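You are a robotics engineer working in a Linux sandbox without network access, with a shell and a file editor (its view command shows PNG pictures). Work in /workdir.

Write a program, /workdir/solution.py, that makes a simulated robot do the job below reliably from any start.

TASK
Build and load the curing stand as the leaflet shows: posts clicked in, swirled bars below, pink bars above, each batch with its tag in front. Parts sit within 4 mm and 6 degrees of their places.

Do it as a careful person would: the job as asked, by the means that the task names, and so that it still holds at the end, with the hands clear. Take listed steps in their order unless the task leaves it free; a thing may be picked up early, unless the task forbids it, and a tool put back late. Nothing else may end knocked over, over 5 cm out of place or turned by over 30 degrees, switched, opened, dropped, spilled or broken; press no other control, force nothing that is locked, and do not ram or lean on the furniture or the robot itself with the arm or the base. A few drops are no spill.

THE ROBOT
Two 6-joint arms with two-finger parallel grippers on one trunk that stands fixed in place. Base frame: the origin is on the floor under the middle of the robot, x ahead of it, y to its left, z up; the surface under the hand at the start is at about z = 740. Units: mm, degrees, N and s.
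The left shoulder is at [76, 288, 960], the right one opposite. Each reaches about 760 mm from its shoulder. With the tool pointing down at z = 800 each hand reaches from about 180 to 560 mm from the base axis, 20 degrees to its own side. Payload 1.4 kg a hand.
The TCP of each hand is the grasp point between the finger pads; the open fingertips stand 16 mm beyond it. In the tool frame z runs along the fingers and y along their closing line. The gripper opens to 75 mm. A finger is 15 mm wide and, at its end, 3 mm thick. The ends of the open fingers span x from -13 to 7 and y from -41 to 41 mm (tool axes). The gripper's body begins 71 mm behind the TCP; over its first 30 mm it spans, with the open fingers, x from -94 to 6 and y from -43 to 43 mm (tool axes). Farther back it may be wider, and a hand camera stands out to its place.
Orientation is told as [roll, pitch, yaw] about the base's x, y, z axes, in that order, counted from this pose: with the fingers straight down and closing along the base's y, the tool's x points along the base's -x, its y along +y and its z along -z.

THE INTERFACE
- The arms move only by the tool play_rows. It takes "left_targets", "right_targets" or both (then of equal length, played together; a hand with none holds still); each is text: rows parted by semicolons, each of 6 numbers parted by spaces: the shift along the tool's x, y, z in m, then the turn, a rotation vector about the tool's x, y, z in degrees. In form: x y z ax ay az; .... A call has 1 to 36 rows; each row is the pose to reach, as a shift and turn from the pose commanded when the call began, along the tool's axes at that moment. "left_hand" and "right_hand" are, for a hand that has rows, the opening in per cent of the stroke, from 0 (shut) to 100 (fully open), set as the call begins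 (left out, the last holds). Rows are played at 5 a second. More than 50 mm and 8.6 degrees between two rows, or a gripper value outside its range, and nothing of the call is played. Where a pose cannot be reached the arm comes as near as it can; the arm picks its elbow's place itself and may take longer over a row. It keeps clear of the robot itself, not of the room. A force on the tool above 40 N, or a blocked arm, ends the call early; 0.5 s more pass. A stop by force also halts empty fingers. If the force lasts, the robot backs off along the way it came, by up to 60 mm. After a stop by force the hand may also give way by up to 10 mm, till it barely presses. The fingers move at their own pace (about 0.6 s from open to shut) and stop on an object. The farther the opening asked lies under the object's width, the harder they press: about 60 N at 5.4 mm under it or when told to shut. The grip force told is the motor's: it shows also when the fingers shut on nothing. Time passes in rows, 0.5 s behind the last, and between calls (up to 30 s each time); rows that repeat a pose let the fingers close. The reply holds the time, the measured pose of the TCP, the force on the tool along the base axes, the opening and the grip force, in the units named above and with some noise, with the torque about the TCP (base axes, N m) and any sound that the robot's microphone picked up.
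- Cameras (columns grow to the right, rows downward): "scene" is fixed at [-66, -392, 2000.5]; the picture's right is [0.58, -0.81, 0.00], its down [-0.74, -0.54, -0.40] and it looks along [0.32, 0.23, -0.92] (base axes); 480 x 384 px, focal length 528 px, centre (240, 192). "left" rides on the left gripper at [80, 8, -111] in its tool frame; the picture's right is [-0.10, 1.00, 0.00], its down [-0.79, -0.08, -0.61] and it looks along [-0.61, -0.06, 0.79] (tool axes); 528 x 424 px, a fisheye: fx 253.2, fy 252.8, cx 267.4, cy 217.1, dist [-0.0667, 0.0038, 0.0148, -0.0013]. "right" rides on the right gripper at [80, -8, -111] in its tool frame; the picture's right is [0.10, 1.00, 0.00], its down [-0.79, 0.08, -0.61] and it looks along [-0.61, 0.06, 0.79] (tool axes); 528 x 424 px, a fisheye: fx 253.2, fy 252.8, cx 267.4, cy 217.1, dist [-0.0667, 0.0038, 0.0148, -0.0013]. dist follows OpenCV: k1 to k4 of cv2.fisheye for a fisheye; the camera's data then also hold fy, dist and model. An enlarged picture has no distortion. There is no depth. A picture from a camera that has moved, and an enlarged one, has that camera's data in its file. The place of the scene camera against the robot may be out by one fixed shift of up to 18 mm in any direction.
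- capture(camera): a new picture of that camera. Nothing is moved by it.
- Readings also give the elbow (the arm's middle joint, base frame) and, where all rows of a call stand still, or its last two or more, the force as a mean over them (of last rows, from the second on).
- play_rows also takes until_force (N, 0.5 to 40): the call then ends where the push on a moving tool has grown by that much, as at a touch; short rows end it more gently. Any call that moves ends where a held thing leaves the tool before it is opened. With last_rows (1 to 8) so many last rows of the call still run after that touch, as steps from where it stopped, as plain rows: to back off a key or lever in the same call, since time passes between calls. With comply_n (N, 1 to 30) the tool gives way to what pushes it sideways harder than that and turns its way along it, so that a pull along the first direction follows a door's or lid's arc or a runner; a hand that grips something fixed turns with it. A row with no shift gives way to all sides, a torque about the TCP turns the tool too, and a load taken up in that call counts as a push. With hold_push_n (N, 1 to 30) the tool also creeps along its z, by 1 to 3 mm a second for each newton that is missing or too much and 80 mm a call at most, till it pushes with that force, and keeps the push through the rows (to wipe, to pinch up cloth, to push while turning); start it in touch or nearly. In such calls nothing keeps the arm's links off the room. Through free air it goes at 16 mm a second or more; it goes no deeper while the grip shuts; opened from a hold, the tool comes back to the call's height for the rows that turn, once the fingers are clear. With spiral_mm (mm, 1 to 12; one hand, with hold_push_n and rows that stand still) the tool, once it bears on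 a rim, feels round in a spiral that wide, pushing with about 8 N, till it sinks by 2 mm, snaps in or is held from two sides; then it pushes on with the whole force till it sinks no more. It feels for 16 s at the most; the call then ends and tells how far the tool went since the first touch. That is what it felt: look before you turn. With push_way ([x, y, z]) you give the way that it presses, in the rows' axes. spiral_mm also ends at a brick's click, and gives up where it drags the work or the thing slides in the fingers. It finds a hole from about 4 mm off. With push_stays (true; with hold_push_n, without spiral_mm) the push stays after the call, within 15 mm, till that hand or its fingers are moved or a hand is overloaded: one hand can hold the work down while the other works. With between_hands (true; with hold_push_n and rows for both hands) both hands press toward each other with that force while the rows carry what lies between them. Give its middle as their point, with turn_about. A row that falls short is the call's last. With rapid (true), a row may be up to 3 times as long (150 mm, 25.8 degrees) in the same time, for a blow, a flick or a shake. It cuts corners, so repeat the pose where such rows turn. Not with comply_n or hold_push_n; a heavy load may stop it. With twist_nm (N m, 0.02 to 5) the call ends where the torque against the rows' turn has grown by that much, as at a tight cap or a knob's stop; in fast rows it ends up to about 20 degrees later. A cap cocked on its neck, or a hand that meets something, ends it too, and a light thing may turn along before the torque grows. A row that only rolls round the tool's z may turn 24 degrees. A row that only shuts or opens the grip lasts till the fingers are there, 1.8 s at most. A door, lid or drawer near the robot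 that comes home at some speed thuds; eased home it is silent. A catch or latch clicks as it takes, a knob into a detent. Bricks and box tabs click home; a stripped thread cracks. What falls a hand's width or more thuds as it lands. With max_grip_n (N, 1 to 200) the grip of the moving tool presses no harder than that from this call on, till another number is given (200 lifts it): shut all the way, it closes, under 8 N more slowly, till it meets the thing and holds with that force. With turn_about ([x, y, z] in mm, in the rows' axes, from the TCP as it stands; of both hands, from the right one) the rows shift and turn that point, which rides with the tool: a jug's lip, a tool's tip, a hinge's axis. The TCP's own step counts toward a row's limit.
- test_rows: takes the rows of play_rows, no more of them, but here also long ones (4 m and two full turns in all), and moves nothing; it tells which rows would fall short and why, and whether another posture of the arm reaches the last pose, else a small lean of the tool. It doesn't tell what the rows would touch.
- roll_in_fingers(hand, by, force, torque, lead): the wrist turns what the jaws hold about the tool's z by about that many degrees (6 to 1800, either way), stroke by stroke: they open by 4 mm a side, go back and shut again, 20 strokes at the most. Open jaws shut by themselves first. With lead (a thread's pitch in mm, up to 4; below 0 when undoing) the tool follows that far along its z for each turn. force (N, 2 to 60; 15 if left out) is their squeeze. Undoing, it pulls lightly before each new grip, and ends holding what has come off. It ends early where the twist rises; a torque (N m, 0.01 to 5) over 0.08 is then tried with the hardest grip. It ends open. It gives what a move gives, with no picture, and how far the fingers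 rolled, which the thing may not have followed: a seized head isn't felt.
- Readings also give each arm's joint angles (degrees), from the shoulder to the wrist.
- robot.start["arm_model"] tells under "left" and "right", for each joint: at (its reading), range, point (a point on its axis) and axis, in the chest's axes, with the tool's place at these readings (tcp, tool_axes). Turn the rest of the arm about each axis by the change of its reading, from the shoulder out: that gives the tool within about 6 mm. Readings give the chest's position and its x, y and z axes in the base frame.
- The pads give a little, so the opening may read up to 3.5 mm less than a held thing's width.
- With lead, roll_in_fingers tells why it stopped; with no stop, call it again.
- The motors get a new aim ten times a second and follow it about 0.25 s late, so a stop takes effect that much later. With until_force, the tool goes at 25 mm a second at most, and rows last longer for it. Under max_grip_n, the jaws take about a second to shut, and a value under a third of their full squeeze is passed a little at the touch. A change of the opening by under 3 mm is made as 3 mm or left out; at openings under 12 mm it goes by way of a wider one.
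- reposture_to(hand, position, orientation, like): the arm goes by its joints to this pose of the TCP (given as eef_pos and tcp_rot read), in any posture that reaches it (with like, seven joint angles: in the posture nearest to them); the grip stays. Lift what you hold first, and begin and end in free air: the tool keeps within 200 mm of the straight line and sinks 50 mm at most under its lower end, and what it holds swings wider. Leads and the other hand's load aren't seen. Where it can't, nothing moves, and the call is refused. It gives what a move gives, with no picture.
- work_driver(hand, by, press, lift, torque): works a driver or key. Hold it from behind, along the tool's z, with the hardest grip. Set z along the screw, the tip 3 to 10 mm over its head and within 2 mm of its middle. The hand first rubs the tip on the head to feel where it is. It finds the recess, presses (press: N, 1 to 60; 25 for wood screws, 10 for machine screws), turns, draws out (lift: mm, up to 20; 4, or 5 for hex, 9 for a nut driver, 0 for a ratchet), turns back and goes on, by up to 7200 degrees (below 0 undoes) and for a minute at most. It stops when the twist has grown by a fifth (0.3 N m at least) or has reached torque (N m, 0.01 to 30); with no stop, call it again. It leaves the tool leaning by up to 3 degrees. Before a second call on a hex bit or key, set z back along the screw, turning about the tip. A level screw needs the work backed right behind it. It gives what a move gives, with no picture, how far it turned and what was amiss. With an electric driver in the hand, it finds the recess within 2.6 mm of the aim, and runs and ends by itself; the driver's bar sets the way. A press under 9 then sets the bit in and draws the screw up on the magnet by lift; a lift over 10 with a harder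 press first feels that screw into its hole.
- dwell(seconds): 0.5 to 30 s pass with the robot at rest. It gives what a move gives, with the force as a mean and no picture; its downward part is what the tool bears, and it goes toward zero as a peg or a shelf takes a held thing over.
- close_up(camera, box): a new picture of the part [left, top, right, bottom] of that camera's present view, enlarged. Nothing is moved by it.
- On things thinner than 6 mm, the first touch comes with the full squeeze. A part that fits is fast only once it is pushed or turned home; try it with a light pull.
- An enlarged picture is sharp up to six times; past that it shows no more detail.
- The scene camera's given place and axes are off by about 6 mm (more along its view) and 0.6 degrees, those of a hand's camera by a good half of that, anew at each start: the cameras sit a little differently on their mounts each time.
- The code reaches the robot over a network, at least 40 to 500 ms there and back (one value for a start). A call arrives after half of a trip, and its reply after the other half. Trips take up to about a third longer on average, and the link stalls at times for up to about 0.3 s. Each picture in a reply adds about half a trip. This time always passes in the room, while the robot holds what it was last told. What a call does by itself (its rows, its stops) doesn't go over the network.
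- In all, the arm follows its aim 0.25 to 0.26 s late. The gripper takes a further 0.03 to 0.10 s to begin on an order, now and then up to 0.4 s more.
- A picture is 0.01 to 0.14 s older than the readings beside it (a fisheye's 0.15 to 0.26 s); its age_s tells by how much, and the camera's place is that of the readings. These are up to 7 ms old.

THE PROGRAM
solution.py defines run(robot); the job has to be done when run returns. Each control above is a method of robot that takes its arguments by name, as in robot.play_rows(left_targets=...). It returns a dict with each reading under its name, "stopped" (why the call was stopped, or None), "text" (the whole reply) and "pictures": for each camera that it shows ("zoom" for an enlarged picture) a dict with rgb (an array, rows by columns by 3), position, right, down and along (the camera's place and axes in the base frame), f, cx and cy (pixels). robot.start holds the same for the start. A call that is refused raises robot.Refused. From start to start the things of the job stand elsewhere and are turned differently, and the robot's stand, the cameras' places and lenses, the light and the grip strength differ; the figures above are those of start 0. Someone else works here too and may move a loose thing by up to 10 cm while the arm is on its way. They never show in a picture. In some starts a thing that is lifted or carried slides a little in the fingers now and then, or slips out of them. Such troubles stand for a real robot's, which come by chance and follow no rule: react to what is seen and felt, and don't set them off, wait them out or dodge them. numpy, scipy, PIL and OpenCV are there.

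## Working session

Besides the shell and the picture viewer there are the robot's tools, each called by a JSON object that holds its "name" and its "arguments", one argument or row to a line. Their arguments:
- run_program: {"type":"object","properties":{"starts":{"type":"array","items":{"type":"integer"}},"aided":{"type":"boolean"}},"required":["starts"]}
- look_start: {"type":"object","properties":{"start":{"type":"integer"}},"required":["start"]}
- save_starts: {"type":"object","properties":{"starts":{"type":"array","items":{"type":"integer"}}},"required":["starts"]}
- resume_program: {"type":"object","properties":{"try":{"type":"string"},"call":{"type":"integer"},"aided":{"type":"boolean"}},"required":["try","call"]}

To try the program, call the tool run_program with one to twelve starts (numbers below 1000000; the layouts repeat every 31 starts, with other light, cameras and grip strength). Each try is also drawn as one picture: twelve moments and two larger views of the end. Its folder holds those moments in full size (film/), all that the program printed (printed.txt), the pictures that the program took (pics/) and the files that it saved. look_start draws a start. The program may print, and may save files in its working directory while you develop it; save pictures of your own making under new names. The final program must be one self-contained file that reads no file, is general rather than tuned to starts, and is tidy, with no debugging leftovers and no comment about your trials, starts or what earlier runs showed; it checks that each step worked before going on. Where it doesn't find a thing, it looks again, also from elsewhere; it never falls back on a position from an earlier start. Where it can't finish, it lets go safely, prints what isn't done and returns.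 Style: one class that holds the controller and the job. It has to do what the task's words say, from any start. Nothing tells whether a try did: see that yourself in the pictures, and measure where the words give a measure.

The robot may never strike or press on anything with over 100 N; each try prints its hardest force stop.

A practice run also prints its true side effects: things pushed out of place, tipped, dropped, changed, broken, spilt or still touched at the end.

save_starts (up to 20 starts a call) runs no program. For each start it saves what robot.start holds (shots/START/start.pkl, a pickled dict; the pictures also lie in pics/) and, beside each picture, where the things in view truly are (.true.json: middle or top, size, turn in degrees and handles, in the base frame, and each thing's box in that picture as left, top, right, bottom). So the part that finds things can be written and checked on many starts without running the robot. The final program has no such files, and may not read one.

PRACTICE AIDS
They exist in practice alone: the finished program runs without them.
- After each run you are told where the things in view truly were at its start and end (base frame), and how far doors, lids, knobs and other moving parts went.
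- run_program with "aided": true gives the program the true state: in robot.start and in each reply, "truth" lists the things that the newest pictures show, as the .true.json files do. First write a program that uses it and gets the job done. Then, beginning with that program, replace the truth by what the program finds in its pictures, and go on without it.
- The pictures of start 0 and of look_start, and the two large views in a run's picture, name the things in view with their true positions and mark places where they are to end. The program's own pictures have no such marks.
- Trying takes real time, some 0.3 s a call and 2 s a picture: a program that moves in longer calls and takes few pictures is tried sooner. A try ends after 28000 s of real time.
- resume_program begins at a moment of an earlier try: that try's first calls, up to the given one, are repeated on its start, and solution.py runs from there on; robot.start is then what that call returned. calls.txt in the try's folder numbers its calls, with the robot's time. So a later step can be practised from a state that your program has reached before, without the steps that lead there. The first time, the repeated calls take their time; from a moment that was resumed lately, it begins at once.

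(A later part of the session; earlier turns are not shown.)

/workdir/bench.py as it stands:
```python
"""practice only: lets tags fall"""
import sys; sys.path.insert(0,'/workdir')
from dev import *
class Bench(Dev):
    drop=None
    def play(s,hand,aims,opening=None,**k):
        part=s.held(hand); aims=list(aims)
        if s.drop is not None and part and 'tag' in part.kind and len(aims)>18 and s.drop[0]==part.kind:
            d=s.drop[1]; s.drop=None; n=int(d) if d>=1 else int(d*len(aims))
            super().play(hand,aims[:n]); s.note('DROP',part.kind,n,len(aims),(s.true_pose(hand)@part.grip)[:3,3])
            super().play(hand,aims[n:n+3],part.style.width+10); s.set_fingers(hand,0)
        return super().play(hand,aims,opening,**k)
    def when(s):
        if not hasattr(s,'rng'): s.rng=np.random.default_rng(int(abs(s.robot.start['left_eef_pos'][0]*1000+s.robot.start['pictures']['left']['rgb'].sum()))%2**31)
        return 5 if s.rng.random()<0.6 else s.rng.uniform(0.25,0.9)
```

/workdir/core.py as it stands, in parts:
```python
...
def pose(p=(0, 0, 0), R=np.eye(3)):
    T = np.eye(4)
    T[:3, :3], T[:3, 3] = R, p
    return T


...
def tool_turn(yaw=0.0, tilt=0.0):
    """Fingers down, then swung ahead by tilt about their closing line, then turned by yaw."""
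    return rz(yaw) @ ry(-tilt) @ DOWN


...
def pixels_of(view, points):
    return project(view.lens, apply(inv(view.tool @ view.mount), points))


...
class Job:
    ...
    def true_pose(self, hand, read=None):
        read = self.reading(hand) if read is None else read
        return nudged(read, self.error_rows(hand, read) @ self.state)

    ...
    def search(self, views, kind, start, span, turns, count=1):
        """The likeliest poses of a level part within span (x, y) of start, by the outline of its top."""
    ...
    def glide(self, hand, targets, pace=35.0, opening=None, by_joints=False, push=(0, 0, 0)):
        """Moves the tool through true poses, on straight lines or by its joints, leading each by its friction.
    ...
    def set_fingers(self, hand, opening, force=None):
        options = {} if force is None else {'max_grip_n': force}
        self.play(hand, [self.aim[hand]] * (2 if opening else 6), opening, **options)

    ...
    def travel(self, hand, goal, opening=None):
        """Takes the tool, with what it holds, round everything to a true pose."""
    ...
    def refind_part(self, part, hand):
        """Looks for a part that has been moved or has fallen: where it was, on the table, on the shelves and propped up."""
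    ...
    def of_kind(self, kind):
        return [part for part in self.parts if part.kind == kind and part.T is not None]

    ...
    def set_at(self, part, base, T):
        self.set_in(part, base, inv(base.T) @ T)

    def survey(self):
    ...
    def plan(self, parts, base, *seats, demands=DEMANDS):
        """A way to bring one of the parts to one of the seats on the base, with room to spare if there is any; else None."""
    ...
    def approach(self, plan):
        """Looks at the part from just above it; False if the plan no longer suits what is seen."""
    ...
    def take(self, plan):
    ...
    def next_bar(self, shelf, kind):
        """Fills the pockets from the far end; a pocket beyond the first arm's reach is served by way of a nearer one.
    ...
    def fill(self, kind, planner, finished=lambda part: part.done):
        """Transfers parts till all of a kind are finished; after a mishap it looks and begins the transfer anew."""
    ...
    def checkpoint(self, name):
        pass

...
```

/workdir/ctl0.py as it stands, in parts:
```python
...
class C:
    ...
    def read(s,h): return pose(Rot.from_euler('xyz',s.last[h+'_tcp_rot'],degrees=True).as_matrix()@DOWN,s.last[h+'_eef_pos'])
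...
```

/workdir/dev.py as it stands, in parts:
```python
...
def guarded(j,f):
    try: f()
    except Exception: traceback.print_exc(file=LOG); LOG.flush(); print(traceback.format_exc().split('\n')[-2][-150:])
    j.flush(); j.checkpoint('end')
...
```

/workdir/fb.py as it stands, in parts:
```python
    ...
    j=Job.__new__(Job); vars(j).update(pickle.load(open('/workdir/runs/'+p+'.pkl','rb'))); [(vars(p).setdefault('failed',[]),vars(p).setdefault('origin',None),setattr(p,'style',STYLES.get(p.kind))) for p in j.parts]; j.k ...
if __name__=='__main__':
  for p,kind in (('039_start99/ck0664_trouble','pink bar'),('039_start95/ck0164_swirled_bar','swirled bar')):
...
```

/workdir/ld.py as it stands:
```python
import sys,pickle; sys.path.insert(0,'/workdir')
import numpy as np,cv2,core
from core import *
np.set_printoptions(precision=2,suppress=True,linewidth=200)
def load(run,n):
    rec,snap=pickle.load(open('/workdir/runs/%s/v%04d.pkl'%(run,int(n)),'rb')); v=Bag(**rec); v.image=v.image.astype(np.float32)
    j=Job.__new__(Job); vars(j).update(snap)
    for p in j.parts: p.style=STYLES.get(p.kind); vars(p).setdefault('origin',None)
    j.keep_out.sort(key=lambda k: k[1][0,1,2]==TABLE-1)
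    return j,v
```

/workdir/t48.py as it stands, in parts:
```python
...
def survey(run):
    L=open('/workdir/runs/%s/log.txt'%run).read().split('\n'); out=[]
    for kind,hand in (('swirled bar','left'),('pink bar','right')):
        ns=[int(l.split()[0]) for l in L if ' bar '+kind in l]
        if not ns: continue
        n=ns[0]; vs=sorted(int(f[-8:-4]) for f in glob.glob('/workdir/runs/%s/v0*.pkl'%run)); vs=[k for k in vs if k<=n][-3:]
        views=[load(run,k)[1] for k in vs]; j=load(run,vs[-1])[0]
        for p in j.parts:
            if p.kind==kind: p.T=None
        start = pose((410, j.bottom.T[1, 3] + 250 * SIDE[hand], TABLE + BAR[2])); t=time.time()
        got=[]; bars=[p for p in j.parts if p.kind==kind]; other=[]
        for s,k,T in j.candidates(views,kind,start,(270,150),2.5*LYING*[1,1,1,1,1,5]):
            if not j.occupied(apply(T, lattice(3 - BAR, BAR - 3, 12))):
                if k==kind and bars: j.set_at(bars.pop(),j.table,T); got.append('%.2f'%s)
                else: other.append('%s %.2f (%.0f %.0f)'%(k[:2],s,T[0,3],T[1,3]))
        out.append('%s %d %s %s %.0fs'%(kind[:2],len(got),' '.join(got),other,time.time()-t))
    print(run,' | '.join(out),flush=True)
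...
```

```bash
cd /workdir && cat > solution.py <<'EOF'
import sys; sys.path.insert(0,'/workdir')
from bench import *
def run(robot):
    j=Bench(robot)
    def go():
        j.survey(); j.when(); r=j.rng
        h='right'; kind=BATCH[h]
        bar=min(j.of_kind(kind),key=lambda b:b.T[0,3])
        y=j.bottom.T[1,3]-362
        seat=inv(j.table.T)@pose((250,y,770),rz(-90))
        g=j.grasps; j.grasps=lambda *a: [x for x in g(*a) if x[0]==h]
        p=j.task=j.plan([bar],j.table,seat); del j.grasps
        j.approach(p); j.take(p)
        j.travel(h,pose((250,y,800),rz(-90))@inv(bar.grip))
        T=pose((245,y,778),ry(42)@rz(-90+r.uniform(-10,10)))
        j.glide(h,[T@inv(bar.grip)],8); bar.hand=None; bar.T=pose((270,y,770),rz(-90)); j.set_fingers(h,75)
        j.glide(h,[j.true_pose(h)@pose((0,0,-70))],10)
        j.refind_part(bar,h)
        p=bar.T[:3,3]; R=ry(10)@tool_turn(-90); x=r.uniform(163,200); dy=r.uniform(-6,6)
        j.travel(h,pose((p[0]+45,p[1]+dy,850),R)); j.set_fingers(h,0,20)
        j.glide(h,[pose((p[0]+45,p[1]+dy,772),R),pose((x+36,p[1]+dy,772),ry(20)@tool_turn(-90)),pose((x+60,p[1],860),R)],8)
        j.set_at(bar,j.table,pose((x,p[1],754),bar.T[:3,:3]))
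        j.refind_part(bar,h); j.checkpoint('jam')
        full=j.of_kind; j.of_kind=lambda k:[b for b in full(k) if b is bar]
        try: j.fill(kind,lambda: j.next_bar(j.bottom,kind),lambda b: b.done or b is not bar)
        finally: del j.of_kind
        print('DONE')
    ck=j.snapshot
    j.snapshot=lambda: {k:v for k,v in ck().items() if k not in('of_kind','snapshot','grasps')}
    guarded(j,go)
EOF
cp solution.py bench_rake.py
```

```text
(no output)
```

{"name": "run_program", "arguments": {
  "starts": [2,4,21,22,29,30]
}}

```text
start 2: the program ran to its end; ended at 1420 s after 586 calls; force stops 0; side effects: none; picture: runs/075_start2/film.png
truly, at the start (base frame, mm): bottom slatted shelf middle [415.0, -20.0, 748.0], turned -90.0 degrees; green-ended shelf middle [267.0, -7.0, 748.0], turned -90.0 degrees; swirled soap bar middle [199.0, 224.0, 770.0], turned -78.0 degrees; swirled soap bar middle [279.0, 245.0, 770.0], turned -85.0 degrees; swirled soap bar middle [339.0, 235.0, 770.0], turned -92.0 degrees; swirled soap bar middle [395.0, 262.0, 770.0], turned -81.0 degrees; swirled soap bar middle [450.0, 240.0, 770.0], turned -95.0 degrees; swirled soap bar middle [562.0, 241.0, 770.0], turned -77.0 degrees; batch tag middle [525.0, 100.0, 764.0], turned -87.0 degrees; rose clay soap bar middle [200.0, -275.0, 770.0], turned -95.0 degrees; rose clay soap bar middle [278.0, -255.0, 770.0], turned -85.0 degrees; rose clay soap bar middle [338.0, -300.0, 770.0], turned -92.0 degrees; rose clay soap bar middle [397.0, -304.0, 770.0], turned -86.0 degrees; rose clay soap bar middle [450.0, -297.0, 770.0], turned -87.0 degrees; rose clay soap bar middle [519.0, -273.0, 770.0], turned -93.0 degrees; batch tag middle [537.0, -170.0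, 764.0], turned -87.0 degrees
truly, at the end (base frame, mm): bottom slatted shelf middle [415.0, -20.0, 748.0], turned -90.0 degrees; green-ended shelf middle [267.0, -7.0, 748.0], turned -90.0 degrees; swirled soap bar middle [199.0, 224.0, 770.0], turned -78.0 degrees; swirled soap bar middle [279.0, 245.0, 770.0], turned -85.0 degrees; swirled soap bar middle [339.0, 235.0, 770.0], turned -92.0 degrees; swirled soap bar middle [395.0, 262.0, 770.0], turned -81.0 degrees; swirled soap bar middle [450.0, 240.0, 770.0], turned -95.0 degrees; swirled soap bar middle [562.0, 241.0, 770.0], turned -77.0 degrees; batch tag middle [525.0, 100.0, 764.0], turned -87.0 degrees; rose clay soap bar middle [262.0, -353.0, 754.0], turned -179.0 degrees; rose clay soap bar middle [279.0, -254.0, 770.0], turned -85.0 degrees; rose clay soap bar middle [346.0, -291.0, 770.0], turned -89.0 degrees; rose clay soap bar middle [397.0, -304.0, 770.0], turned -86.0 degrees; rose clay soap bar middle [450.0, -297.0, 770.0], turned -87.0 degrees; rose clay soap bar middle [519.0, -273.0, 770.0], turned -93.0 degrees; batch tag middle [537.0, -170.0, 764.0], turned -87.0 degrees
core.Trouble: the work on the pink bars makes no headway

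start 4: the program ran to its end; ended at 393 s after 126 calls; force stops 0; side effects: none; picture: runs/075_start4/film.png
truly, at the start (base frame, mm): bottom slatted shelf middle [417.0, 76.0, 748.0], turned -94.0 degrees; green-ended shelf middle [245.0, 84.0, 748.0], turned -89.0 degrees; swirled soap bar middle [201.0, 346.0, 770.0], turned -86.0 degrees; swirled soap bar middle [253.0, 367.0, 770.0], turned -88.0 degrees; swirled soap bar middle [340.0, 316.0, 770.0], turned -94.0 degrees; swirled soap bar middle [392.0, 358.0, 770.0], turned -83.0 degrees; swirled soap bar middle [459.0, 361.0, 770.0], turned -98.0 degrees; swirled soap bar middle [519.0, 352.0, 770.0], turned -85.0 degrees; batch tag middle [544.0, 212.0, 764.0], turned -93.0 degrees; rose clay soap bar middle [213.0, -150.0, 770.0], turned -86.0 degrees; rose clay soap bar middle [273.0, -226.0, 770.0], turned -84.0 degrees; rose clay soap bar middle [325.0, -175.0, 770.0], turned -90.0 degrees; rose clay soap bar middle [389.0, -185.0, 770.0], turned -70.0 degrees; rose clay soap bar middle [455.0, -212.0, 770.0], turned -101.0 degrees; rose clay soap bar middle [545.0, -199.0, 770.0], turned -103.0 degrees; batch tag middle [532.0, -57.0, 764.0], turned -93.0 degrees
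truly, at the end (base frame, mm): bottom slatted shelf middle [417.0, 76.0, 748.0], turned -94.0 degrees; green-ended shelf middle [245.0, 84.0, 748.0], turned -89.0 degrees; swirled soap bar middle [201.0, 346.0, 770.0], turned -86.0 degrees; swirled soap bar middle [253.0, 367.0, 770.0], turned -88.0 degrees; swirled soap bar middle [340.0, 316.0, 770.0], turned -94.0 degrees; swirled soap bar middle [392.0, 358.0, 770.0], turned -83.0 degrees; swirled soap bar middle [459.0, 361.0, 770.0], turned -98.0 degrees; swirled soap bar middle [519.0, 352.0, 770.0], turned -85.0 degrees; batch tag middle [544.0, 212.0, 764.0], turned -93.0 degrees; rose clay soap bar middle [435.0, 194.0, 778.0], turned -4.0 degrees; rose clay soap bar middle [273.0, -226.0, 770.0], turned -84.0 degrees; rose clay soap bar middle [325.0, -175.0, 770.0], turned -90.0 degrees; rose clay soap bar middle [389.0, -185.0, 770.0], turned -70.0 degrees; rose clay soap bar middle [455.0, -212.0, 770.0], turned -101.0 degrees; rose clay soap bar middle [545.0, -199.0, 770.0], turned -103.0 degrees; batch tag middle [532.0, -57.0, 764.0], turned -93.0 degrees
DONE

start 21: the program ran to its end; ended at 1528 s after 557 calls; force stops 0; side effects: none; picture: runs/075_start21/film.png
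truly, at the start (base frame, mm): bottom slatted shelf middle [403.0, 20.0, 748.0], turned -90.0 degrees; green-ended shelf middle [251.0, 40.0, 748.0], turned -90.0 degrees; swirled soap bar middle [190.0, 305.0, 770.0], turned -85.0 degrees; swirled soap bar middle [277.0, 313.0, 770.0], turned -103.0 degrees; swirled soap bar middle [334.0, 275.0, 770.0], turned -88.0 degrees; swirled soap bar middle [391.0, 272.0, 770.0], turned -85.0 degrees; swirled soap bar middle [454.0, 295.0, 770.0], turned -91.0 degrees; swirled soap bar middle [543.0, 313.0, 770.0], turned -83.0 degrees; batch tag middle [533.0, 175.0, 764.0], turned -89.0 degrees; rose clay soap bar middle [208.0, -210.0, 770.0], turned -117.0 degrees; rose clay soap bar middle [276.0, -218.0, 770.0], turned -91.0 degrees; rose clay soap bar middle [326.0, -262.0, 770.0], turned -98.0 degrees; rose clay soap bar middle [390.0, -251.0, 770.0], turned -97.0 degrees; rose clay soap bar middle [447.0, -219.0, 770.0], turned -85.0 degrees; rose clay soap bar middle [527.0, -231.0, 770.0], turned -103.0 degrees; batch tag middle [539.0, -95.0, 764.0], turned -89.0 degrees
truly, at the end (base frame, mm): bottom slatted shelf middle [403.0, 20.0, 748.0], turned -90.0 degrees; green-ended shelf middle [251.0, 40.0, 748.0], turned -90.0 degrees; swirled soap bar middle [190.0, 305.0, 770.0], turned -85.0 degrees; swirled soap bar middle [277.0, 313.0, 770.0], turned -103.0 degrees; swirled soap bar middle [334.0, 275.0, 770.0], turned -88.0 degrees; swirled soap bar middle [391.0, 272.0, 770.0], turned -85.0 degrees; swirled soap bar middle [454.0, 295.0, 770.0], turned -91.0 degrees; swirled soap bar middle [543.0, 313.0, 770.0], turned -83.0 degrees; batch tag middle [533.0, 175.0, 764.0], turned -89.0 degrees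; rose clay soap bar middle [248.0, -311.0, 754.0], turned -180.0 degrees; rose clay soap bar middle [275.0, -214.0, 770.0], turned -90.0 degrees; rose clay soap bar middle [331.0, -262.0, 770.0], turned -98.0 degrees; rose clay soap bar middle [390.0, -251.0, 770.0], turned -97.0 degrees; rose clay soap bar middle [447.0, -219.0, 770.0], turned -85.0 degrees; rose clay soap bar middle [527.0, -231.0, 770.0], turned -103.0 degrees; batch tag middle [539.0, -95.0, 764.0], turned -89.0 degrees
core.Trouble: the work on the pink bars makes no headway

start 22: the program ran to its end; ended at 414 s after 123 calls; force stops 0; side effects: none; picture: runs/075_start22/film.png
truly, at the start (base frame, mm): bottom slatted shelf middle [403.0, 40.0, 748.0], turned -91.0 degrees; green-ended shelf middle [230.0, 20.0, 748.0], turned -90.0 degrees; swirled soap bar middle [195.0, 292.0, 770.0], turned -92.0 degrees; swirled soap bar middle [244.0, 257.0, 770.0], turned -87.0 degrees; swirled soap bar middle [305.0, 278.0, 770.0], turned -81.0 degrees; swirled soap bar middle [393.0, 297.0, 770.0], turned -78.0 degrees; swirled soap bar middle [452.0, 284.0, 770.0], turned -90.0 degrees; swirled soap bar middle [517.0, 311.0, 770.0], turned -88.0 degrees; batch tag middle [528.0, 166.0, 764.0], turned -91.0 degrees; rose clay soap bar middle [306.0, -323.0, 770.0], turned -104.0 degrees; rose clay soap bar middle [224.0, -234.0, 770.0], turned -88.0 degrees; rose clay soap bar middle [307.0, -213.0, 770.0], turned -74.0 degrees; rose clay soap bar middle [390.0, -217.0, 770.0], turned -65.0 degrees; rose clay soap bar middle [451.0, -213.0, 770.0], turned -88.0 degrees; rose clay soap bar middle [529.0, -257.0, 770.0], turned -92.0 degrees; batch tag middle [522.0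, -104.0, 764.0], turned -91.0 degrees
truly, at the end (base frame, mm): bottom slatted shelf middle [402.0, 40.0, 748.0], turned -91.0 degrees; green-ended shelf middle [230.0, 20.0, 748.0], turned -90.0 degrees; swirled soap bar middle [195.0, 292.0, 770.0], turned -92.0 degrees; swirled soap bar middle [244.0, 257.0, 770.0], turned -87.0 degrees; swirled soap bar middle [305.0, 278.0, 770.0], turned -81.0 degrees; swirled soap bar middle [393.0, 297.0, 770.0], turned -78.0 degrees; swirled soap bar middle [452.0, 284.0, 770.0], turned -90.0 degrees; swirled soap bar middle [517.0, 311.0, 770.0], turned -88.0 degrees; batch tag middle [528.0, 166.0, 764.0], turned -91.0 degrees; rose clay soap bar middle [308.0, -322.0, 770.0], turned -102.0 degrees; rose clay soap bar middle [415.0, 161.0, 778.0], turned 179.0 degrees; rose clay soap bar middle [307.0, -213.0, 770.0], turned -74.0 degrees; rose clay soap bar middle [390.0, -217.0, 770.0], turned -65.0 degrees; rose clay soap bar middle [451.0, -213.0, 770.0], turned -88.0 degrees; rose clay soap bar middle [529.0, -257.0, 770.0], turned -92.0 degrees; batch tag middle [522.0, -104.0, 764.0], turned -91.0 degrees
DONE

start 29: the program ran to its end; ended at 385 s after 205 calls; force stops 0; side effects: none; picture: runs/075_start29/film.png
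truly, at the start (base frame, mm): bottom slatted shelf middle [407.0, -5.0, 748.0], turned -89.0 degrees; green-ended shelf middle [254.0, -20.0, 748.0], turned -90.0 degrees; swirled soap bar middle [186.0, 233.0, 770.0], turned -85.0 degrees; swirled soap bar middle [274.0, 255.0, 770.0], turned -75.0 degrees; swirled soap bar middle [339.0, 233.0, 770.0], turned -95.0 degrees; swirled soap bar middle [390.0, 261.0, 770.0], turned -91.0 degrees; swirled soap bar middle [437.0, 248.0, 770.0], turned -89.0 degrees; swirled soap bar middle [517.0, 249.0, 770.0], turned -97.0 degrees; batch tag middle [533.0, 115.0, 764.0], turned -90.0 degrees; rose clay soap bar middle [220.0, -295.0, 770.0], turned -86.0 degrees; rose clay soap bar middle [270.0, -275.0, 770.0], turned -95.0 degrees; rose clay soap bar middle [328.0, -253.0, 770.0], turned -103.0 degrees; rose clay soap bar middle [405.0, -265.0, 770.0], turned -88.0 degrees; rose clay soap bar middle [459.0, -237.0, 770.0], turned -96.0 degrees; rose clay soap bar middle [547.0, -296.0, 770.0], turned -74.0 degrees; batch tag middle [533.0, -155.0, 764.0], turned -90.0 degrees
truly, at the end (base frame, mm): bottom slatted shelf middle [407.0, -5.0, 748.0], turned -89.0 degrees; green-ended shelf middle [254.0, -20.0, 748.0], turned -90.0 degrees; swirled soap bar middle [186.0, 233.0, 770.0], turned -85.0 degrees; swirled soap bar middle [274.0, 255.0, 770.0], turned -75.0 degrees; swirled soap bar middle [339.0, 233.0, 770.0], turned -95.0 degrees; swirled soap bar middle [390.0, 261.0, 770.0], turned -91.0 degrees; swirled soap bar middle [437.0, 248.0, 770.0], turned -89.0 degrees; swirled soap bar middle [517.0, 249.0, 770.0], turned -97.0 degrees; batch tag middle [533.0, 115.0, 764.0], turned -90.0 degrees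; rose clay soap bar middle [414.0, 116.0, 778.0], turned 1.0 degrees; rose clay soap bar middle [270.0, -275.0, 770.0], turned -95.0 degrees; rose clay soap bar middle [328.0, -253.0, 770.0], turned -103.0 degrees; rose clay soap bar middle [405.0, -265.0, 770.0], turned -88.0 degrees; rose clay soap bar middle [459.0, -237.0, 770.0], turned -96.0 degrees; rose clay soap bar middle [547.0, -296.0, 770.0], turned -74.0 degrees; batch tag middle [533.0, -155.0, 764.0], turned -90.0 degrees
DONE

start 30: the program ran to its end; ended at 485 s after 189 calls; force stops 0; side effects: none; picture: runs/075_start30/film.png
truly, at the start (base frame, mm): bottom slatted shelf middle [415.0, 80.0, 748.0], turned -90.0 degrees; green-ended shelf middle [240.0, 68.0, 748.0], turned -91.0 degrees; swirled soap bar middle [197.0, 332.0, 770.0], turned -107.0 degrees; swirled soap bar middle [282.0, 317.0, 770.0], turned -92.0 degrees; swirled soap bar middle [329.0, 322.0, 770.0], turned -87.0 degrees; swirled soap bar middle [386.0, 327.0, 770.0], turned -83.0 degrees; swirled soap bar middle [456.0, 365.0, 770.0], turned -93.0 degrees; swirled soap bar middle [535.0, 317.0, 770.0], turned -107.0 degrees; batch tag middle [536.0, 222.0, 764.0], turned -93.0 degrees; rose clay soap bar middle [199.0, -202.0, 770.0], turned -65.0 degrees; rose clay soap bar middle [273.0, -216.0, 770.0], turned -99.0 degrees; rose clay soap bar middle [345.0, -220.0, 770.0], turned -90.0 degrees; rose clay soap bar middle [392.0, -169.0, 770.0], turned -95.0 degrees; rose clay soap bar middle [448.0, -148.0, 770.0], turned -85.0 degrees; rose clay soap bar middle [562.0, -180.0, 770.0], turned -100.0 degrees; batch tag middle [519.0, -48.0, 764.0], turned -93.0 degrees
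truly, at the end (base frame, mm): bottom slatted shelf middle [413.0, 80.0, 748.0], turned -90.0 degrees; green-ended shelf middle [240.0, 68.0, 748.0], turned -91.0 degrees; swirled soap bar middle [197.0, 332.0, 770.0], turned -107.0 degrees; swirled soap bar middle [282.0, 317.0, 770.0], turned -92.0 degrees; swirled soap bar middle [329.0, 322.0, 770.0], turned -87.0 degrees; swirled soap bar middle [386.0, 327.0, 770.0], turned -83.0 degrees; swirled soap bar middle [456.0, 365.0, 770.0], turned -93.0 degrees; swirled soap bar middle [535.0, 317.0, 770.0], turned -107.0 degrees; batch tag middle [536.0, 222.0, 764.0], turned -93.0 degrees; rose clay soap bar middle [423.0, 199.0, 778.0], turned 0.0 degrees; rose clay soap bar middle [281.0, -179.0, 770.0], turned -99.0 degrees; rose clay soap bar middle [345.0, -220.0, 770.0], turned -90.0 degrees; rose clay soap bar middle [392.0, -169.0, 770.0], turned -95.0 degrees; rose clay soap bar middle [448.0, -148.0, 770.0], turned -85.0 degrees; rose clay soap bar middle [562.0, -180.0, 770.0], turned -100.0 degrees; batch tag middle [519.0, -48.0, 764.0], turned -93.0 degrees
DONE
```

```bash
cd /workdir; for s in 2 21 4 22 29 30; do echo == $s; grep -E "plan|refound|TROUBLE|STOP|drawn|BLOCKED|rake|SHORT|jam" runs/075_start$s/log.txt | sed -e 's/ \[(.*//' | cut -c1-125 | head -16; done
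```

```text
== 2
23 68 plan pink bar 18 right turn 0 0 tilt 10.00 lean 14 at [0.00 0.00 13.0] open 44 spare 2.50 [3.7 16.5] J3 148.15
34 95 SHORT 3 ["an: row 1 (row 1: the arm would meet the robot's body; short by 4.0 mm and 0.0 degrees)"]
50 153 refound flat pink bar 0.86 [257.3 -386.4 754.9] -94.53
61 222 refound flat pink bar 0.96 [177.7 -388.0 755.4] -90.03
61 222 CHECKPOINT jam
61 222 rake flat pink bar [177.7 -388.0 755.4] -90.03 [179.9 -388.0 779.4] [-0.26 0.00 -0.97] 180.00
75 311 refound flat pink bar 0.87 [263.8 -388.7 754.0] -90.58
75 311 TROUBLE no arm reaches
77 341 plan flat pink bar 18 right turn 0 0 tilt 0.00 lean 0 at [0.00 0.00 8.0] open 75 spare 2.50 [7.5 8.2] J3 138.49
92 402 plan flat pink bar 18 right turn 0 0 tilt -10.00 lean 0 at [0.00 0.00 8.0] open 68 spare 8 [4.0 4.1] J3 130.08
120 452 plan flat pink bar 18 right turn 0 0 tilt -10.00 lean 0 at [0.00 0.00 8.0] open 68 spare 8 [4.0 4.7] J3 130.48
139 490 plan flat pink bar 18 right turn 0 0 tilt -10.00 lean 0 at [0.00 0.00 8.0] open 68 spare 8 [4.0 4.5] J3 130.96
153 520 plan flat pink bar 18 right turn 0 0 tilt -10.00 lean 0 at [0.00 0.00 8.0] open 68 spare 8 [4.0 4.0] J3 130.53
179 566 plan flat pink bar 18 right turn 0 0 tilt -10.00 lean 0 at [0.00 0.00 8.0] open 68 spare 8 [4.0 4.4] J3 130.36
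192 594 plan flat pink bar 18 right turn 0 0 tilt -10.00 lean 0 at [0.00 0.00 8.0] open 68 spare 8 [4.0 4.1] J3 130.62
212 631 plan flat pink bar 18 right turn 0 0 tilt -10.00 lean 7 at [0.00 0.00 8.0] open 75 spare 8 [5.9 7.7] J3 129.03
== 21
23 70 plan pink bar 14 right turn 0 0 tilt 0.00 lean 7 at [0.00 0.00 13.0] open 41 spare 8 [4.4 12.0] J3 140.32
38 128 SHORT 22 ['an: row 17 (row 17: joint 4 at its end (1 is at the shoulder); short by 5.0 mm and 0.0 degrees)']
40 130 SHORT 4 ['an: row 1 (row 1: joint 4 at its end (1 is at the shoulder); short by 6.0 mm and 1.0 degrees)']
42 132 SHORT 2 ['an: row 1 (row 1: joint 4 at its end (1 is at the shoulder); short by 7.0 mm and 1.0 degrees)']
49 152 refound flat pink bar 0.75 [274.5 -347.3 753.5] -94.17
62 229 refound flat pink bar 0.94 [192.9 -349.2 754.2] -90.17
62 229 CHECKPOINT jam
62 229 rake flat pink bar [192.9 -349.2 754.2] -90.17 [195.1 -349.2 778.2] [-0.26 0.00 -0.97] 180.00
76 324 refound flat pink bar 0.81 [280.7 -350.7 754.0] -90.29
76 324 TROUBLE no arm reaches
78 350 plan flat pink bar 14 right turn 0 0 tilt 0.00 lean 0 at [0.00 0.00 8.0] open 68 spare 2.50 [4.0 3.7] J3 138.76
97 418 plan flat pink bar 14 right turn 0 0 tilt 0.00 lean 0 at [0.00 0.00 8.0] open 68 spare 2.50 [4.0 4.0] J3 141.66
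113 455 plan flat pink bar 14 right turn 0 0 tilt 0.00 lean 0 at [0.00 0.00 8.0] open 68 spare 2.50 [4.0 4.2] J3 141.17
127 490 plan flat pink bar 14 right turn 0 0 tilt 0.00 lean 0 at [0.00 0.00 8.0] open 68 spare 2.50 [4.0 2.92] J3 140.88
143 529 plan flat pink bar 14 right turn 0 0 tilt 0.00 lean 0 at [0.00 0.00 8.0] open 68 spare 2.50 [4.0 3.4] J3 140.81
157 564 plan flat pink bar 14 right turn 0 0 tilt 0.00 lean 0 at [0.00 0.00 8.0] open 68 spare 2.50 [4.0 3.4] J3 140.90
== 4
23 63 plan pink bar 14 right turn 0 0 tilt -10.00 lean -7 at [0.00 0.00 13.0] open 48 spare 2.50 [7.3 7.0] J3 144.10
39 125 SHORT 23 ['an: row 13 (row 13: joint 4 at its end (1 is at the shoulder); short by 7.0 mm and 0.0 degrees)']
41 127 SHORT 9 ['an: row 1 (row 1: joint 4 at its end (1 is at the shoulder); short by 11.0 mm and 1.0 degrees)']
43 129 SHORT 7 ['an: row 1 (row 1: joint 4 at its end (1 is at the shoulder); short by 17.0 mm and 2.0 degrees)']
45 130 SHORT 5 ['an: row 1 (row 1: joint 4 at its end (1 is at the shoulder); short by 23.0 mm and 2.0 degrees)']
47 132 SHORT 3 ['an: row 1 (row 1: joint 4 at its end (1 is at the shoulder); short by 26.0 mm and 2.0 degrees)']
49 133 SHORT 1 ['an: row 1 (row 1: joint 4 at its end (1 is at the shoulder); short by 25.0 mm and 2.0 degrees)']
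56 152 refound pink bar 0.87 [233.7 -277.7 770.0] -91.29
69 224 refound pink bar 0.93 [211.8 -277.0 770.0] -90.51
69 224 CHECKPOINT jam
69 224 plan pink bar 14 left turn 0 0 tilt 35.00 lean -14 at [-20.0 0.00 22.0] open 44 spare 2 [4.0 12.3] J3 55.31
74 247 plan pink bar 14 right turn 180 0 tilt 10.00 lean 17 at [0.00 0.00 8.0] open 52 spare 2 [9.4 11.9] J3 138.92
84 284 drawn [19.1 -11.0 0.00] 27.90
86 290 TROUBLE the fingers have no good hold of the pink bar
94 316 refound pink bar 0.86 [218.8 -286.3 770.0] -91.05
94 316 plan pink bar 14 left turn 0 0 tilt 35.00 lean -14 at [-20.0 0.00 22.0] open 48 spare 4 [6.0 5.1] J3 50.49
== 22
23 73 plan pink bar 18 right turn 0 0 tilt 10.00 lean 0 at [0.00 0.00 13.0] open 48 spare 8 [10.0 20.0] J3 149.66
37 139 SHORT 24 ['an: row 12 (row 12: joint 4 at its end (1 is at the shoulder); short by 4.0 mm and 0.0 degrees)']
39 141 SHORT 11 ['an: row 1 (row 1: joint 4 at its end (1 is at the shoulder); short by 9.0 mm and 1.0 degrees)']
41 143 SHORT 9 ['an: row 1 (row 1: joint 4 at its end (1 is at the shoulder); short by 17.0 mm and 2.0 degrees)']
43 145 SHORT 7 ['an: row 1 (row 1: joint 4 at its end (1 is at the shoulder); short by 23.0 mm and 2.0 degrees)']
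45 147 SHORT 5 ['an: row 1 (row 1: joint 4 at its end (1 is at the shoulder); short by 27.0 mm and 2.0 degrees)']
47 149 SHORT 3 ['an: row 1 (row 1: joint 4 at its end (1 is at the shoulder); short by 29.0 mm and 2.0 degrees)']
49 151 SHORT 1 ['an: row 1 (row 1: joint 4 at its end (1 is at the shoulder); short by 30.0 mm and 2.0 degrees)']
57 174 refound pink bar 0.90 [223.2 -324.7 770.0] -90.42
72 254 refound pink bar 0.97 [200.4 -325.3 770.0] -88.10
72 254 CHECKPOINT jam
72 254 plan pink bar 18 right turn 180 0 tilt 10.00 lean 17 at [0.00 0.00 8.0] open 52 spare 2 [9.4 20.0] J3 141.29
75 269 plan pink bar 18 right turn 180 0 tilt 10.00 lean 17 at [0.00 0.00 8.0] open 44 spare 2 [5.6 20.0] J3 141.56
86 294 drawn [26.0 15.0 0.00] 27.70
88 299 TROUBLE the fingers have no good hold of the pink bar
96 329 refound pink bar 0.88 [212.8 -310.5 770.0] -88.23
== 29
23 66 plan pink bar 13 right turn 0 0 tilt -10.00 lean 0 at [0.00 0.00 13.0] open 38 spare 5 [5.0 5.5] J3 151.78
38 125 SHORT 25 ['an: row 14 (row 14: joint 4 at its end (1 is at the shoulder); short by 6.0 mm and 0.0 degrees)']
40 127 SHORT 10 ['an: row 1 (row 1: joint 4 at its end (1 is at the shoulder); short by 8.0 mm and 1.0 degrees)']
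42 128 SHORT 8 ['an: row 1 (row 1: joint 4 at its end (1 is at the shoulder); short by 14.0 mm and 2.0 degrees)']
44 130 SHORT 6 ['an: row 1 (row 1: joint 4 at its end (1 is at the shoulder); short by 18.0 mm and 2.0 degrees)']
46 132 SHORT 4 ['an: row 1 (row 1: joint 4 at its end (1 is at the shoulder); short by 22.0 mm and 2.0 degrees)']
48 133 SHORT 2 ['an: row 1 (row 1: joint 4 at its end (1 is at the shoulder); short by 22.0 mm and 2.0 degrees)']
55 151 refound pink bar 0.97 [232.9 -372.3 770.0] -87.74
68 207 refound pink bar 1.00 [193.7 -372.6 771.6] -89.98
68 207 CHECKPOINT jam
68 207 plan pink bar 13 right turn 0 0 tilt 28.00 lean -14 at [0.00 0.00 13.0] open 44 spare 8 [3.9 17.0] J3 147.42
== 30
23 65 plan pink bar 14 right turn 0 0 tilt -10.00 lean -14 at [0.00 0.00 13.0] open 44 spare 2.50 [3.7 4.2] J3 143.89
44 128 SHORT 24 ['an: row 19 (row 19: joint 4 at its end (1 is at the shoulder); short by 5.0 mm and 0.0 degrees)']
46 129 SHORT 4 ['an: row 1 (row 1: joint 4 at its end (1 is at the shoulder); short by 7.0 mm and 2.0 degrees)']
48 131 SHORT 2 ['an: row 1 (row 1: joint 4 at its end (1 is at the shoulder); short by 7.0 mm and 2.0 degrees)']
55 149 refound pink bar 0.88 [229.5 -262.3 772.1] -114.83
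67 213 refound pink bar 0.92 [184.0 -261.0 770.0] -89.37
67 213 CHECKPOINT jam
67 213 plan pink bar 14 right turn 180 0 tilt 10.00 lean 17 at [0.00 0.00 8.0] open 41 spare 2 [4.2 14.4] J3 144.61
75 243 drawn [22.0 0.00 0.00] 27.70
77 249 TROUBLE the fingers have no good hold of the pink bar
86 276 refound pink bar 0.93 [194.7 -261.2 770.9] -89.33
86 276 plan pink bar 14 left turn 0 0 tilt 28.00 lean -14 at [0.00 0.00 13.0] open 48 spare 5 [5.3 5.3] J3 39.24
91 295 plan pink bar 14 left turn 0 0 tilt 28.00 lean -14 at [0.00 0.00 13.0] open 44 spare 2.50 [4.1 7.1] J3 39.64
105 316 STOP stopped in row 7 (left hand): the held thing left the tool; the commanded pose is now the measured one [] 7.80
105 316 TROUBLE the pink bar slipped out
112 333 refound pink bar 0.97 [178.9 -260.8 770.0] -100.33
```

```bash
cd /workdir && cp final_067.py solution.py; cp -r parts parts_bak19; sed -n 470,500p parts/c_seeing.py; for s in 0 2 3 5 7 24; do echo == $s; grep -E "DROP|refound|TROUBLE|dropped| look " runs/069_start$s/log.txt | sed -n '/DROP/,$p' | sed -e 's/ \[(.*//' -e 's/jump.*//' | cut -c1-100 | tr '\n' '|'; echo; done
```

```text
        for T in self.search(views, kind, start, span, np.arange(-90, 90, 6), 100):
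            if not self.occupied(apply(T, body)) and looks_like(T):
                part = Bag(kind=posture + looks_like(T), stripes=None, hand=None)
                T, support = self.fit(views, part, T, spread)
                if support > 0.55 and sunk(kind, T) > 3:
                    T, support = self.fit(views, part, raised(T, sunk(kind, T)), np.multiply(spread, 0.6))
                if support > 0.55 and sunk(kind, T) < 4 and not self.occupied(T[None, :3, 3]) and looks_like(T):
                    found.append((self.borne_singly(views, part, T), posture + looks_like(T), T))
        return sorted((item for item in found if item[0] > PROOF[plain(item[1])] + 0.05), key=lambda item: -item[0])
== 0
232 456 DROP swirl tag 5 34 [545.5 13.6 840.7]|234 463 TROUBLE the swirl tag slipped out|234 463 CHECKPOINT dropped|237 471 look left [494.2 45.8 909.8] |239 475 look left [527.7 139.0 906.8] |241 483 look left [441.9 -80.4 876.6] |241 483 refound swirl tag 0.61 [540.5 18.5 759.4] -2.70|243 492 look left [540.3 57.3 896.6] |243 492 refound swirl tag 0.60 [540.5 18.5 770.6] -1.02|245 500 look left [448.8 32.8 913.6] |245 500 refound swirl tag 0.58 [540.6 17.8 770.2] -1.30|245 500 TROUBLE the swirl tag was not found again|250 523 look right [519.9 -275.6 815.7] |253 526 look right [513.8 -270.7 813.9] |257 536 DROP rose tag 5 48 [537.9 -250.2 831.5]|259 540 TROUBLE the rose tag slipped out|259 540 CHECKPOINT dropped|263 554 look right [518.6 -253.6 916.5] |265 559 look right [505.9 -145.6 907.2] |267 566 look right [528.7 -341.0 916.4] |267 566 refound rose tag 0.00 [512.4 -250.0 743.1] -4.58|269 574 look right [562.0 -257.9 907.8] |269 574 refound rose tag 0.00 [512.7 -250.0 742.4] -4.79|271 580 look right [477.6 -250.5 919.3] |271 580 refound rose tag 0.00 [512.8 -249.9 741.9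] -4.83|271 580 TROUBLE the rose tag was not found again|
== 2
229 452 DROP swirl tag 5 32 [519.1 86.5 844.6]|231 458 TROUBLE the swirl tag slipped out|231 458 CHECKPOINT dropped|234 466 look left [489.0 103.2 916.4] |236 471 look left [501.6 185.9 914.8] |238 478 look left [441.1 -9.5 893.7] |238 478 refound swirl tag 0.60 [513.2 90.5 757.6] 1.03|240 487 look left [542.6 110.5 912.2] |240 487 refound swirl tag 0.60 [506.0 92.9 764.8] 0.82|242 494 look left [417.6 103.1 917.5] |242 494 refound swirl tag 0.54 [505.9 93.5 764.6] 1.06|242 494 TROUBLE the swirl tag was not found again|247 516 look right [525.6 -201.2 816.2] |250 519 look right [521.7 -199.4 813.1] |257 533 DROP rose tag 5 49 [527.8 -177.8 830.3]|259 537 TROUBLE the rose tag slipped out|259 537 CHECKPOINT dropped|263 551 look right [498.9 -185.1 911.2] |265 556 look right [479.9 -78.9 908.3] |267 563 look right [510.2 -270.2 917.4] |267 563 refound rose tag 0.38 [528.1 -176.2 759.4] 1.91|269 570 look right [542.9 -194.4 903.9] |269 570 refound rose tag 0.26 [528.0 -176.0 762.8] 1.52|271 576 look right [458.0 -177.9 918.2] |271 576 refound rose tag 0.38 [529.5 -176.1 758.2] 2.15|271 576 TROUBLE the rose tag was not found again|
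== 3
222 415 DROP swirl tag 5 34 [599.1 103.6 844.5]|224 422 TROUBLE the swirl tag slipped out|224 422 CHECKPOINT dropped|227 430 look left [543.0 126.6 911.9] |229 435 look left [560.1 246.8 896.2] |231 443 look left [502.6 -7.7 874.8] |231 443 refound swirl tag 0.62 [590.8 113.4 765.6] 3.61|233 452 look left [584.3 132.0 900.6] |233 452 refound swirl tag 0.65 [591.3 113.7 765.6] 3.29|235 460 look left [500.8 116.6 916.6] |235 460 refound swirl tag 0.67 [591.3 113.4 765.5] 4.15|235 460 TROUBLE the swirl tag was not found again|240 483 look right [593.6 -184.1 813.1] |242 484 look right [594.4 -182.1 814.5] |246 494 DROP rose tag 5 44 [586.9 -160.6 863.9]|248 497 TROUBLE the rose tag slipped out|248 497 CHECKPOINT dropped|251 507 look right [524.4 -175.4 903.7] |253 512 look right [510.6 -50.9 901.2] |255 519 look right [547.6 -276.1 903.9] |255 519 refound rose tag 0.93 [458.5 -303.6 758.0] -5.78|
== 5
227 518 DROP swirl tag 17 32 [414.2 -50.7 868.3]|229 525 TROUBLE the swirl tag slipped out|229 525 CHECKPOINT dropped|232 536 look left [342.1 -55.1 909.6] |234 543 look left [356.9 -5.1 917.1] |236 551 look left [304.3 -139.6 905.2] |236 551 refound swirl tag 0.48 [520.7 43.6 774.3] 1.14|238 558 look left [393.5 -32.1 910.3] |238 558 refound swirl tag 0.00 [521.6 44.2 742.2] 0.04|240 563 look left [271.9 -54.1 913.7] |240 563 refound swirl tag 0.00 [521.6 44.2 742.1] -0.05|240 563 TROUBLE the swirl tag was not found again|245 588 look right [526.4 -248.1 817.9] |248 592 look right [523.1 -246.4 814.4] |252 610 DROP rose tag 35 51 [351.3 168.1 908.0]|254 614 TROUBLE the rose tag slipped out|254 614 CHECKPOINT dropped|257 625 look right [317.1 118.2 904.9] |259 631 look right [353.3 67.1 916.0] |261 638 look right [375.6 96.5 898.3] |261 638 refound rose tag 0.00 [523.4 -223.9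 764.2] 0.09|263 644 look right [246.7 114.1 903.8] |263 644 refound rose tag 0.00 [523.0 -224.1 764.2] 0.05|263 644 TROUBLE the rose tag was not found again|
== 7
205 375 DROP swirl tag 15 34 [495.3 14.6 875.2]|207 381 TROUBLE the swirl tag slipped out|207 381 CHECKPOINT dropped|210 390 look left [412.6 -19.2 912.7] |212 394 look left [431.6 61.0 915.6] |214 401 look left [354.9 -107.1 889.4] |214 401 refound swirl tag 0.62 [545.3 78.3 773.8] -6.59|216 408 look left [462.7 -4.3 915.5] |216 408 refound swirl tag 0.77 [536.6 82.2 756.6] -4.86|221 430 look right [527.1 -215.4 817.7] |224 433 look right [522.3 -215.1 814.9] |229 446 DROP rose tag 22 48 [492.7 10.4 921.2]|231 450 TROUBLE the rose tag slipped out|231 450 CHECKPOINT dropped|233 456 look right [410.4 44.7 905.6] |235 461 look right [347.1 153.1 879.3] |237 468 look right [453.4 -39.7 909.0] |237 468 refound rose tag 0.00 [525.6 -192.4 764.2] -4.23|239 475 look right [464.0 27.1 899.6] |239 475 refound rose tag 0.00 [525.7 -192.3 764.2] -4.23|241 481 look right [360.9 65.5 912.4] |241 481 refound rose tag 0.00 [526.0 -192.1 764.2] -4.20|241 481 TROUBLE the rose tag was not found again|
== 24
231 468 DROP swirl tag 5 33 [520.4 122.2 844.1]|233 475 TROUBLE the swirl tag slipped out|233 475 CHECKPOINT dropped|236 483 look left [489.7 133.7 912.5] |238 488 look left [502.9 220.3 914.4] |240 495 look left [467.0 32.5 907.6] |240 495 refound swirl tag 0.67 [504.5 125.0 758.3] 0.47|242 502 look left [534.2 144.3 909.3] |242 502 refound swirl tag 0.00 [513.1 124.9 740.9] 0.02|244 509 look left [420.6 135.4 914.9] |244 509 refound swirl tag 0.53 [511.1 125.8 769.8] -1.60|244 509 TROUBLE the swirl tag was not found again|249 532 look right [516.0 -170.1 808.3] |256 540 look right [512.9 -166.2 812.9] |261 552 DROP rose tag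 5 46 [519.8 -142.5 826.0]|263 556 TROUBLE the rose tag slipped out|263 556 CHECKPOINT dropped|267 569 look right [487.1 -154.0 910.1] |269 574 look right [464.7 -50.7 905.4] |271 581 look right [499.8 -239.2 914.7] |271 581 refound rose tag 0.24 [509.9 -143.1 769.0] -1.50|273 588 look right [534.1 -163.8 909.6] |273 588 refound rose tag 0.30 [517.7 -143.1 766.6] 0.22|275 595 look right [417.0 -154.3 911.4] |275 595 refound rose tag 0.29 [510.3 -144.7 767.2] -1.51|275 595 TROUBLE the rose tag was not found again|
```

```bash
cd /workdir && cat > tdrop.py <<'EOF'
import sys,glob,re; sys.path.insert(0,'/workdir')
from ld import *
def cases():
    for s in (0,1,2,3,4,5,7,11,13,16,24,26):
        run='069_start%d'%s; L=open('/workdir/runs/%s/log.txt'%run).read().split('\n')
        for i,l in enumerate(L):
            if ' DROP ' in l:
                kind=' '.join(l.split()[3:5]); ns=[]; ckn=None
                for m in L[i+1:]:
                    if 'CHECKPOINT dropped' in m and ckn is None: ckn=int(m.split()[0])
                    if ' look ' in m and ckn: ns.append(int(m.split()[0]))
                    if 'not found again' in m or ' plan ' in m or ' DROP ' in m or len(ns)==5: break
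                yield run,kind,ckn,ns,np.array([float(x) for x in re.search(r'\[(.*)\]',l)[1].split()])
if __name__=='__main__':
    ims=[]
    for run,kind,ckn,ns,p in cases():
        j,v=load(run,ns[0]); u=pixels_of(v,np.r_[p[:2],760.]); u=np.clip(u,(90,90),(438,334)).astype(int)
        im=np.clip(v.image[u[1]-90:u[1]+90,u[0]-90:u[0]+90,::-1],0,255).astype(np.uint8); im=cv2.resize(im,(300,300),interpolation=cv2.INTER_CUBIC)
        cv2.putText(im,run[9:]+' '+kind,(3,14),0,.5,(0,255,255)); ims.append(im)
    cv2.imwrite('v/m.jpg',np.vstack([np.hstack(ims[k:k+6]) for k in range(0,24,6)]))
EOF
python3 tdrop.py
```

```text
(no output)
```

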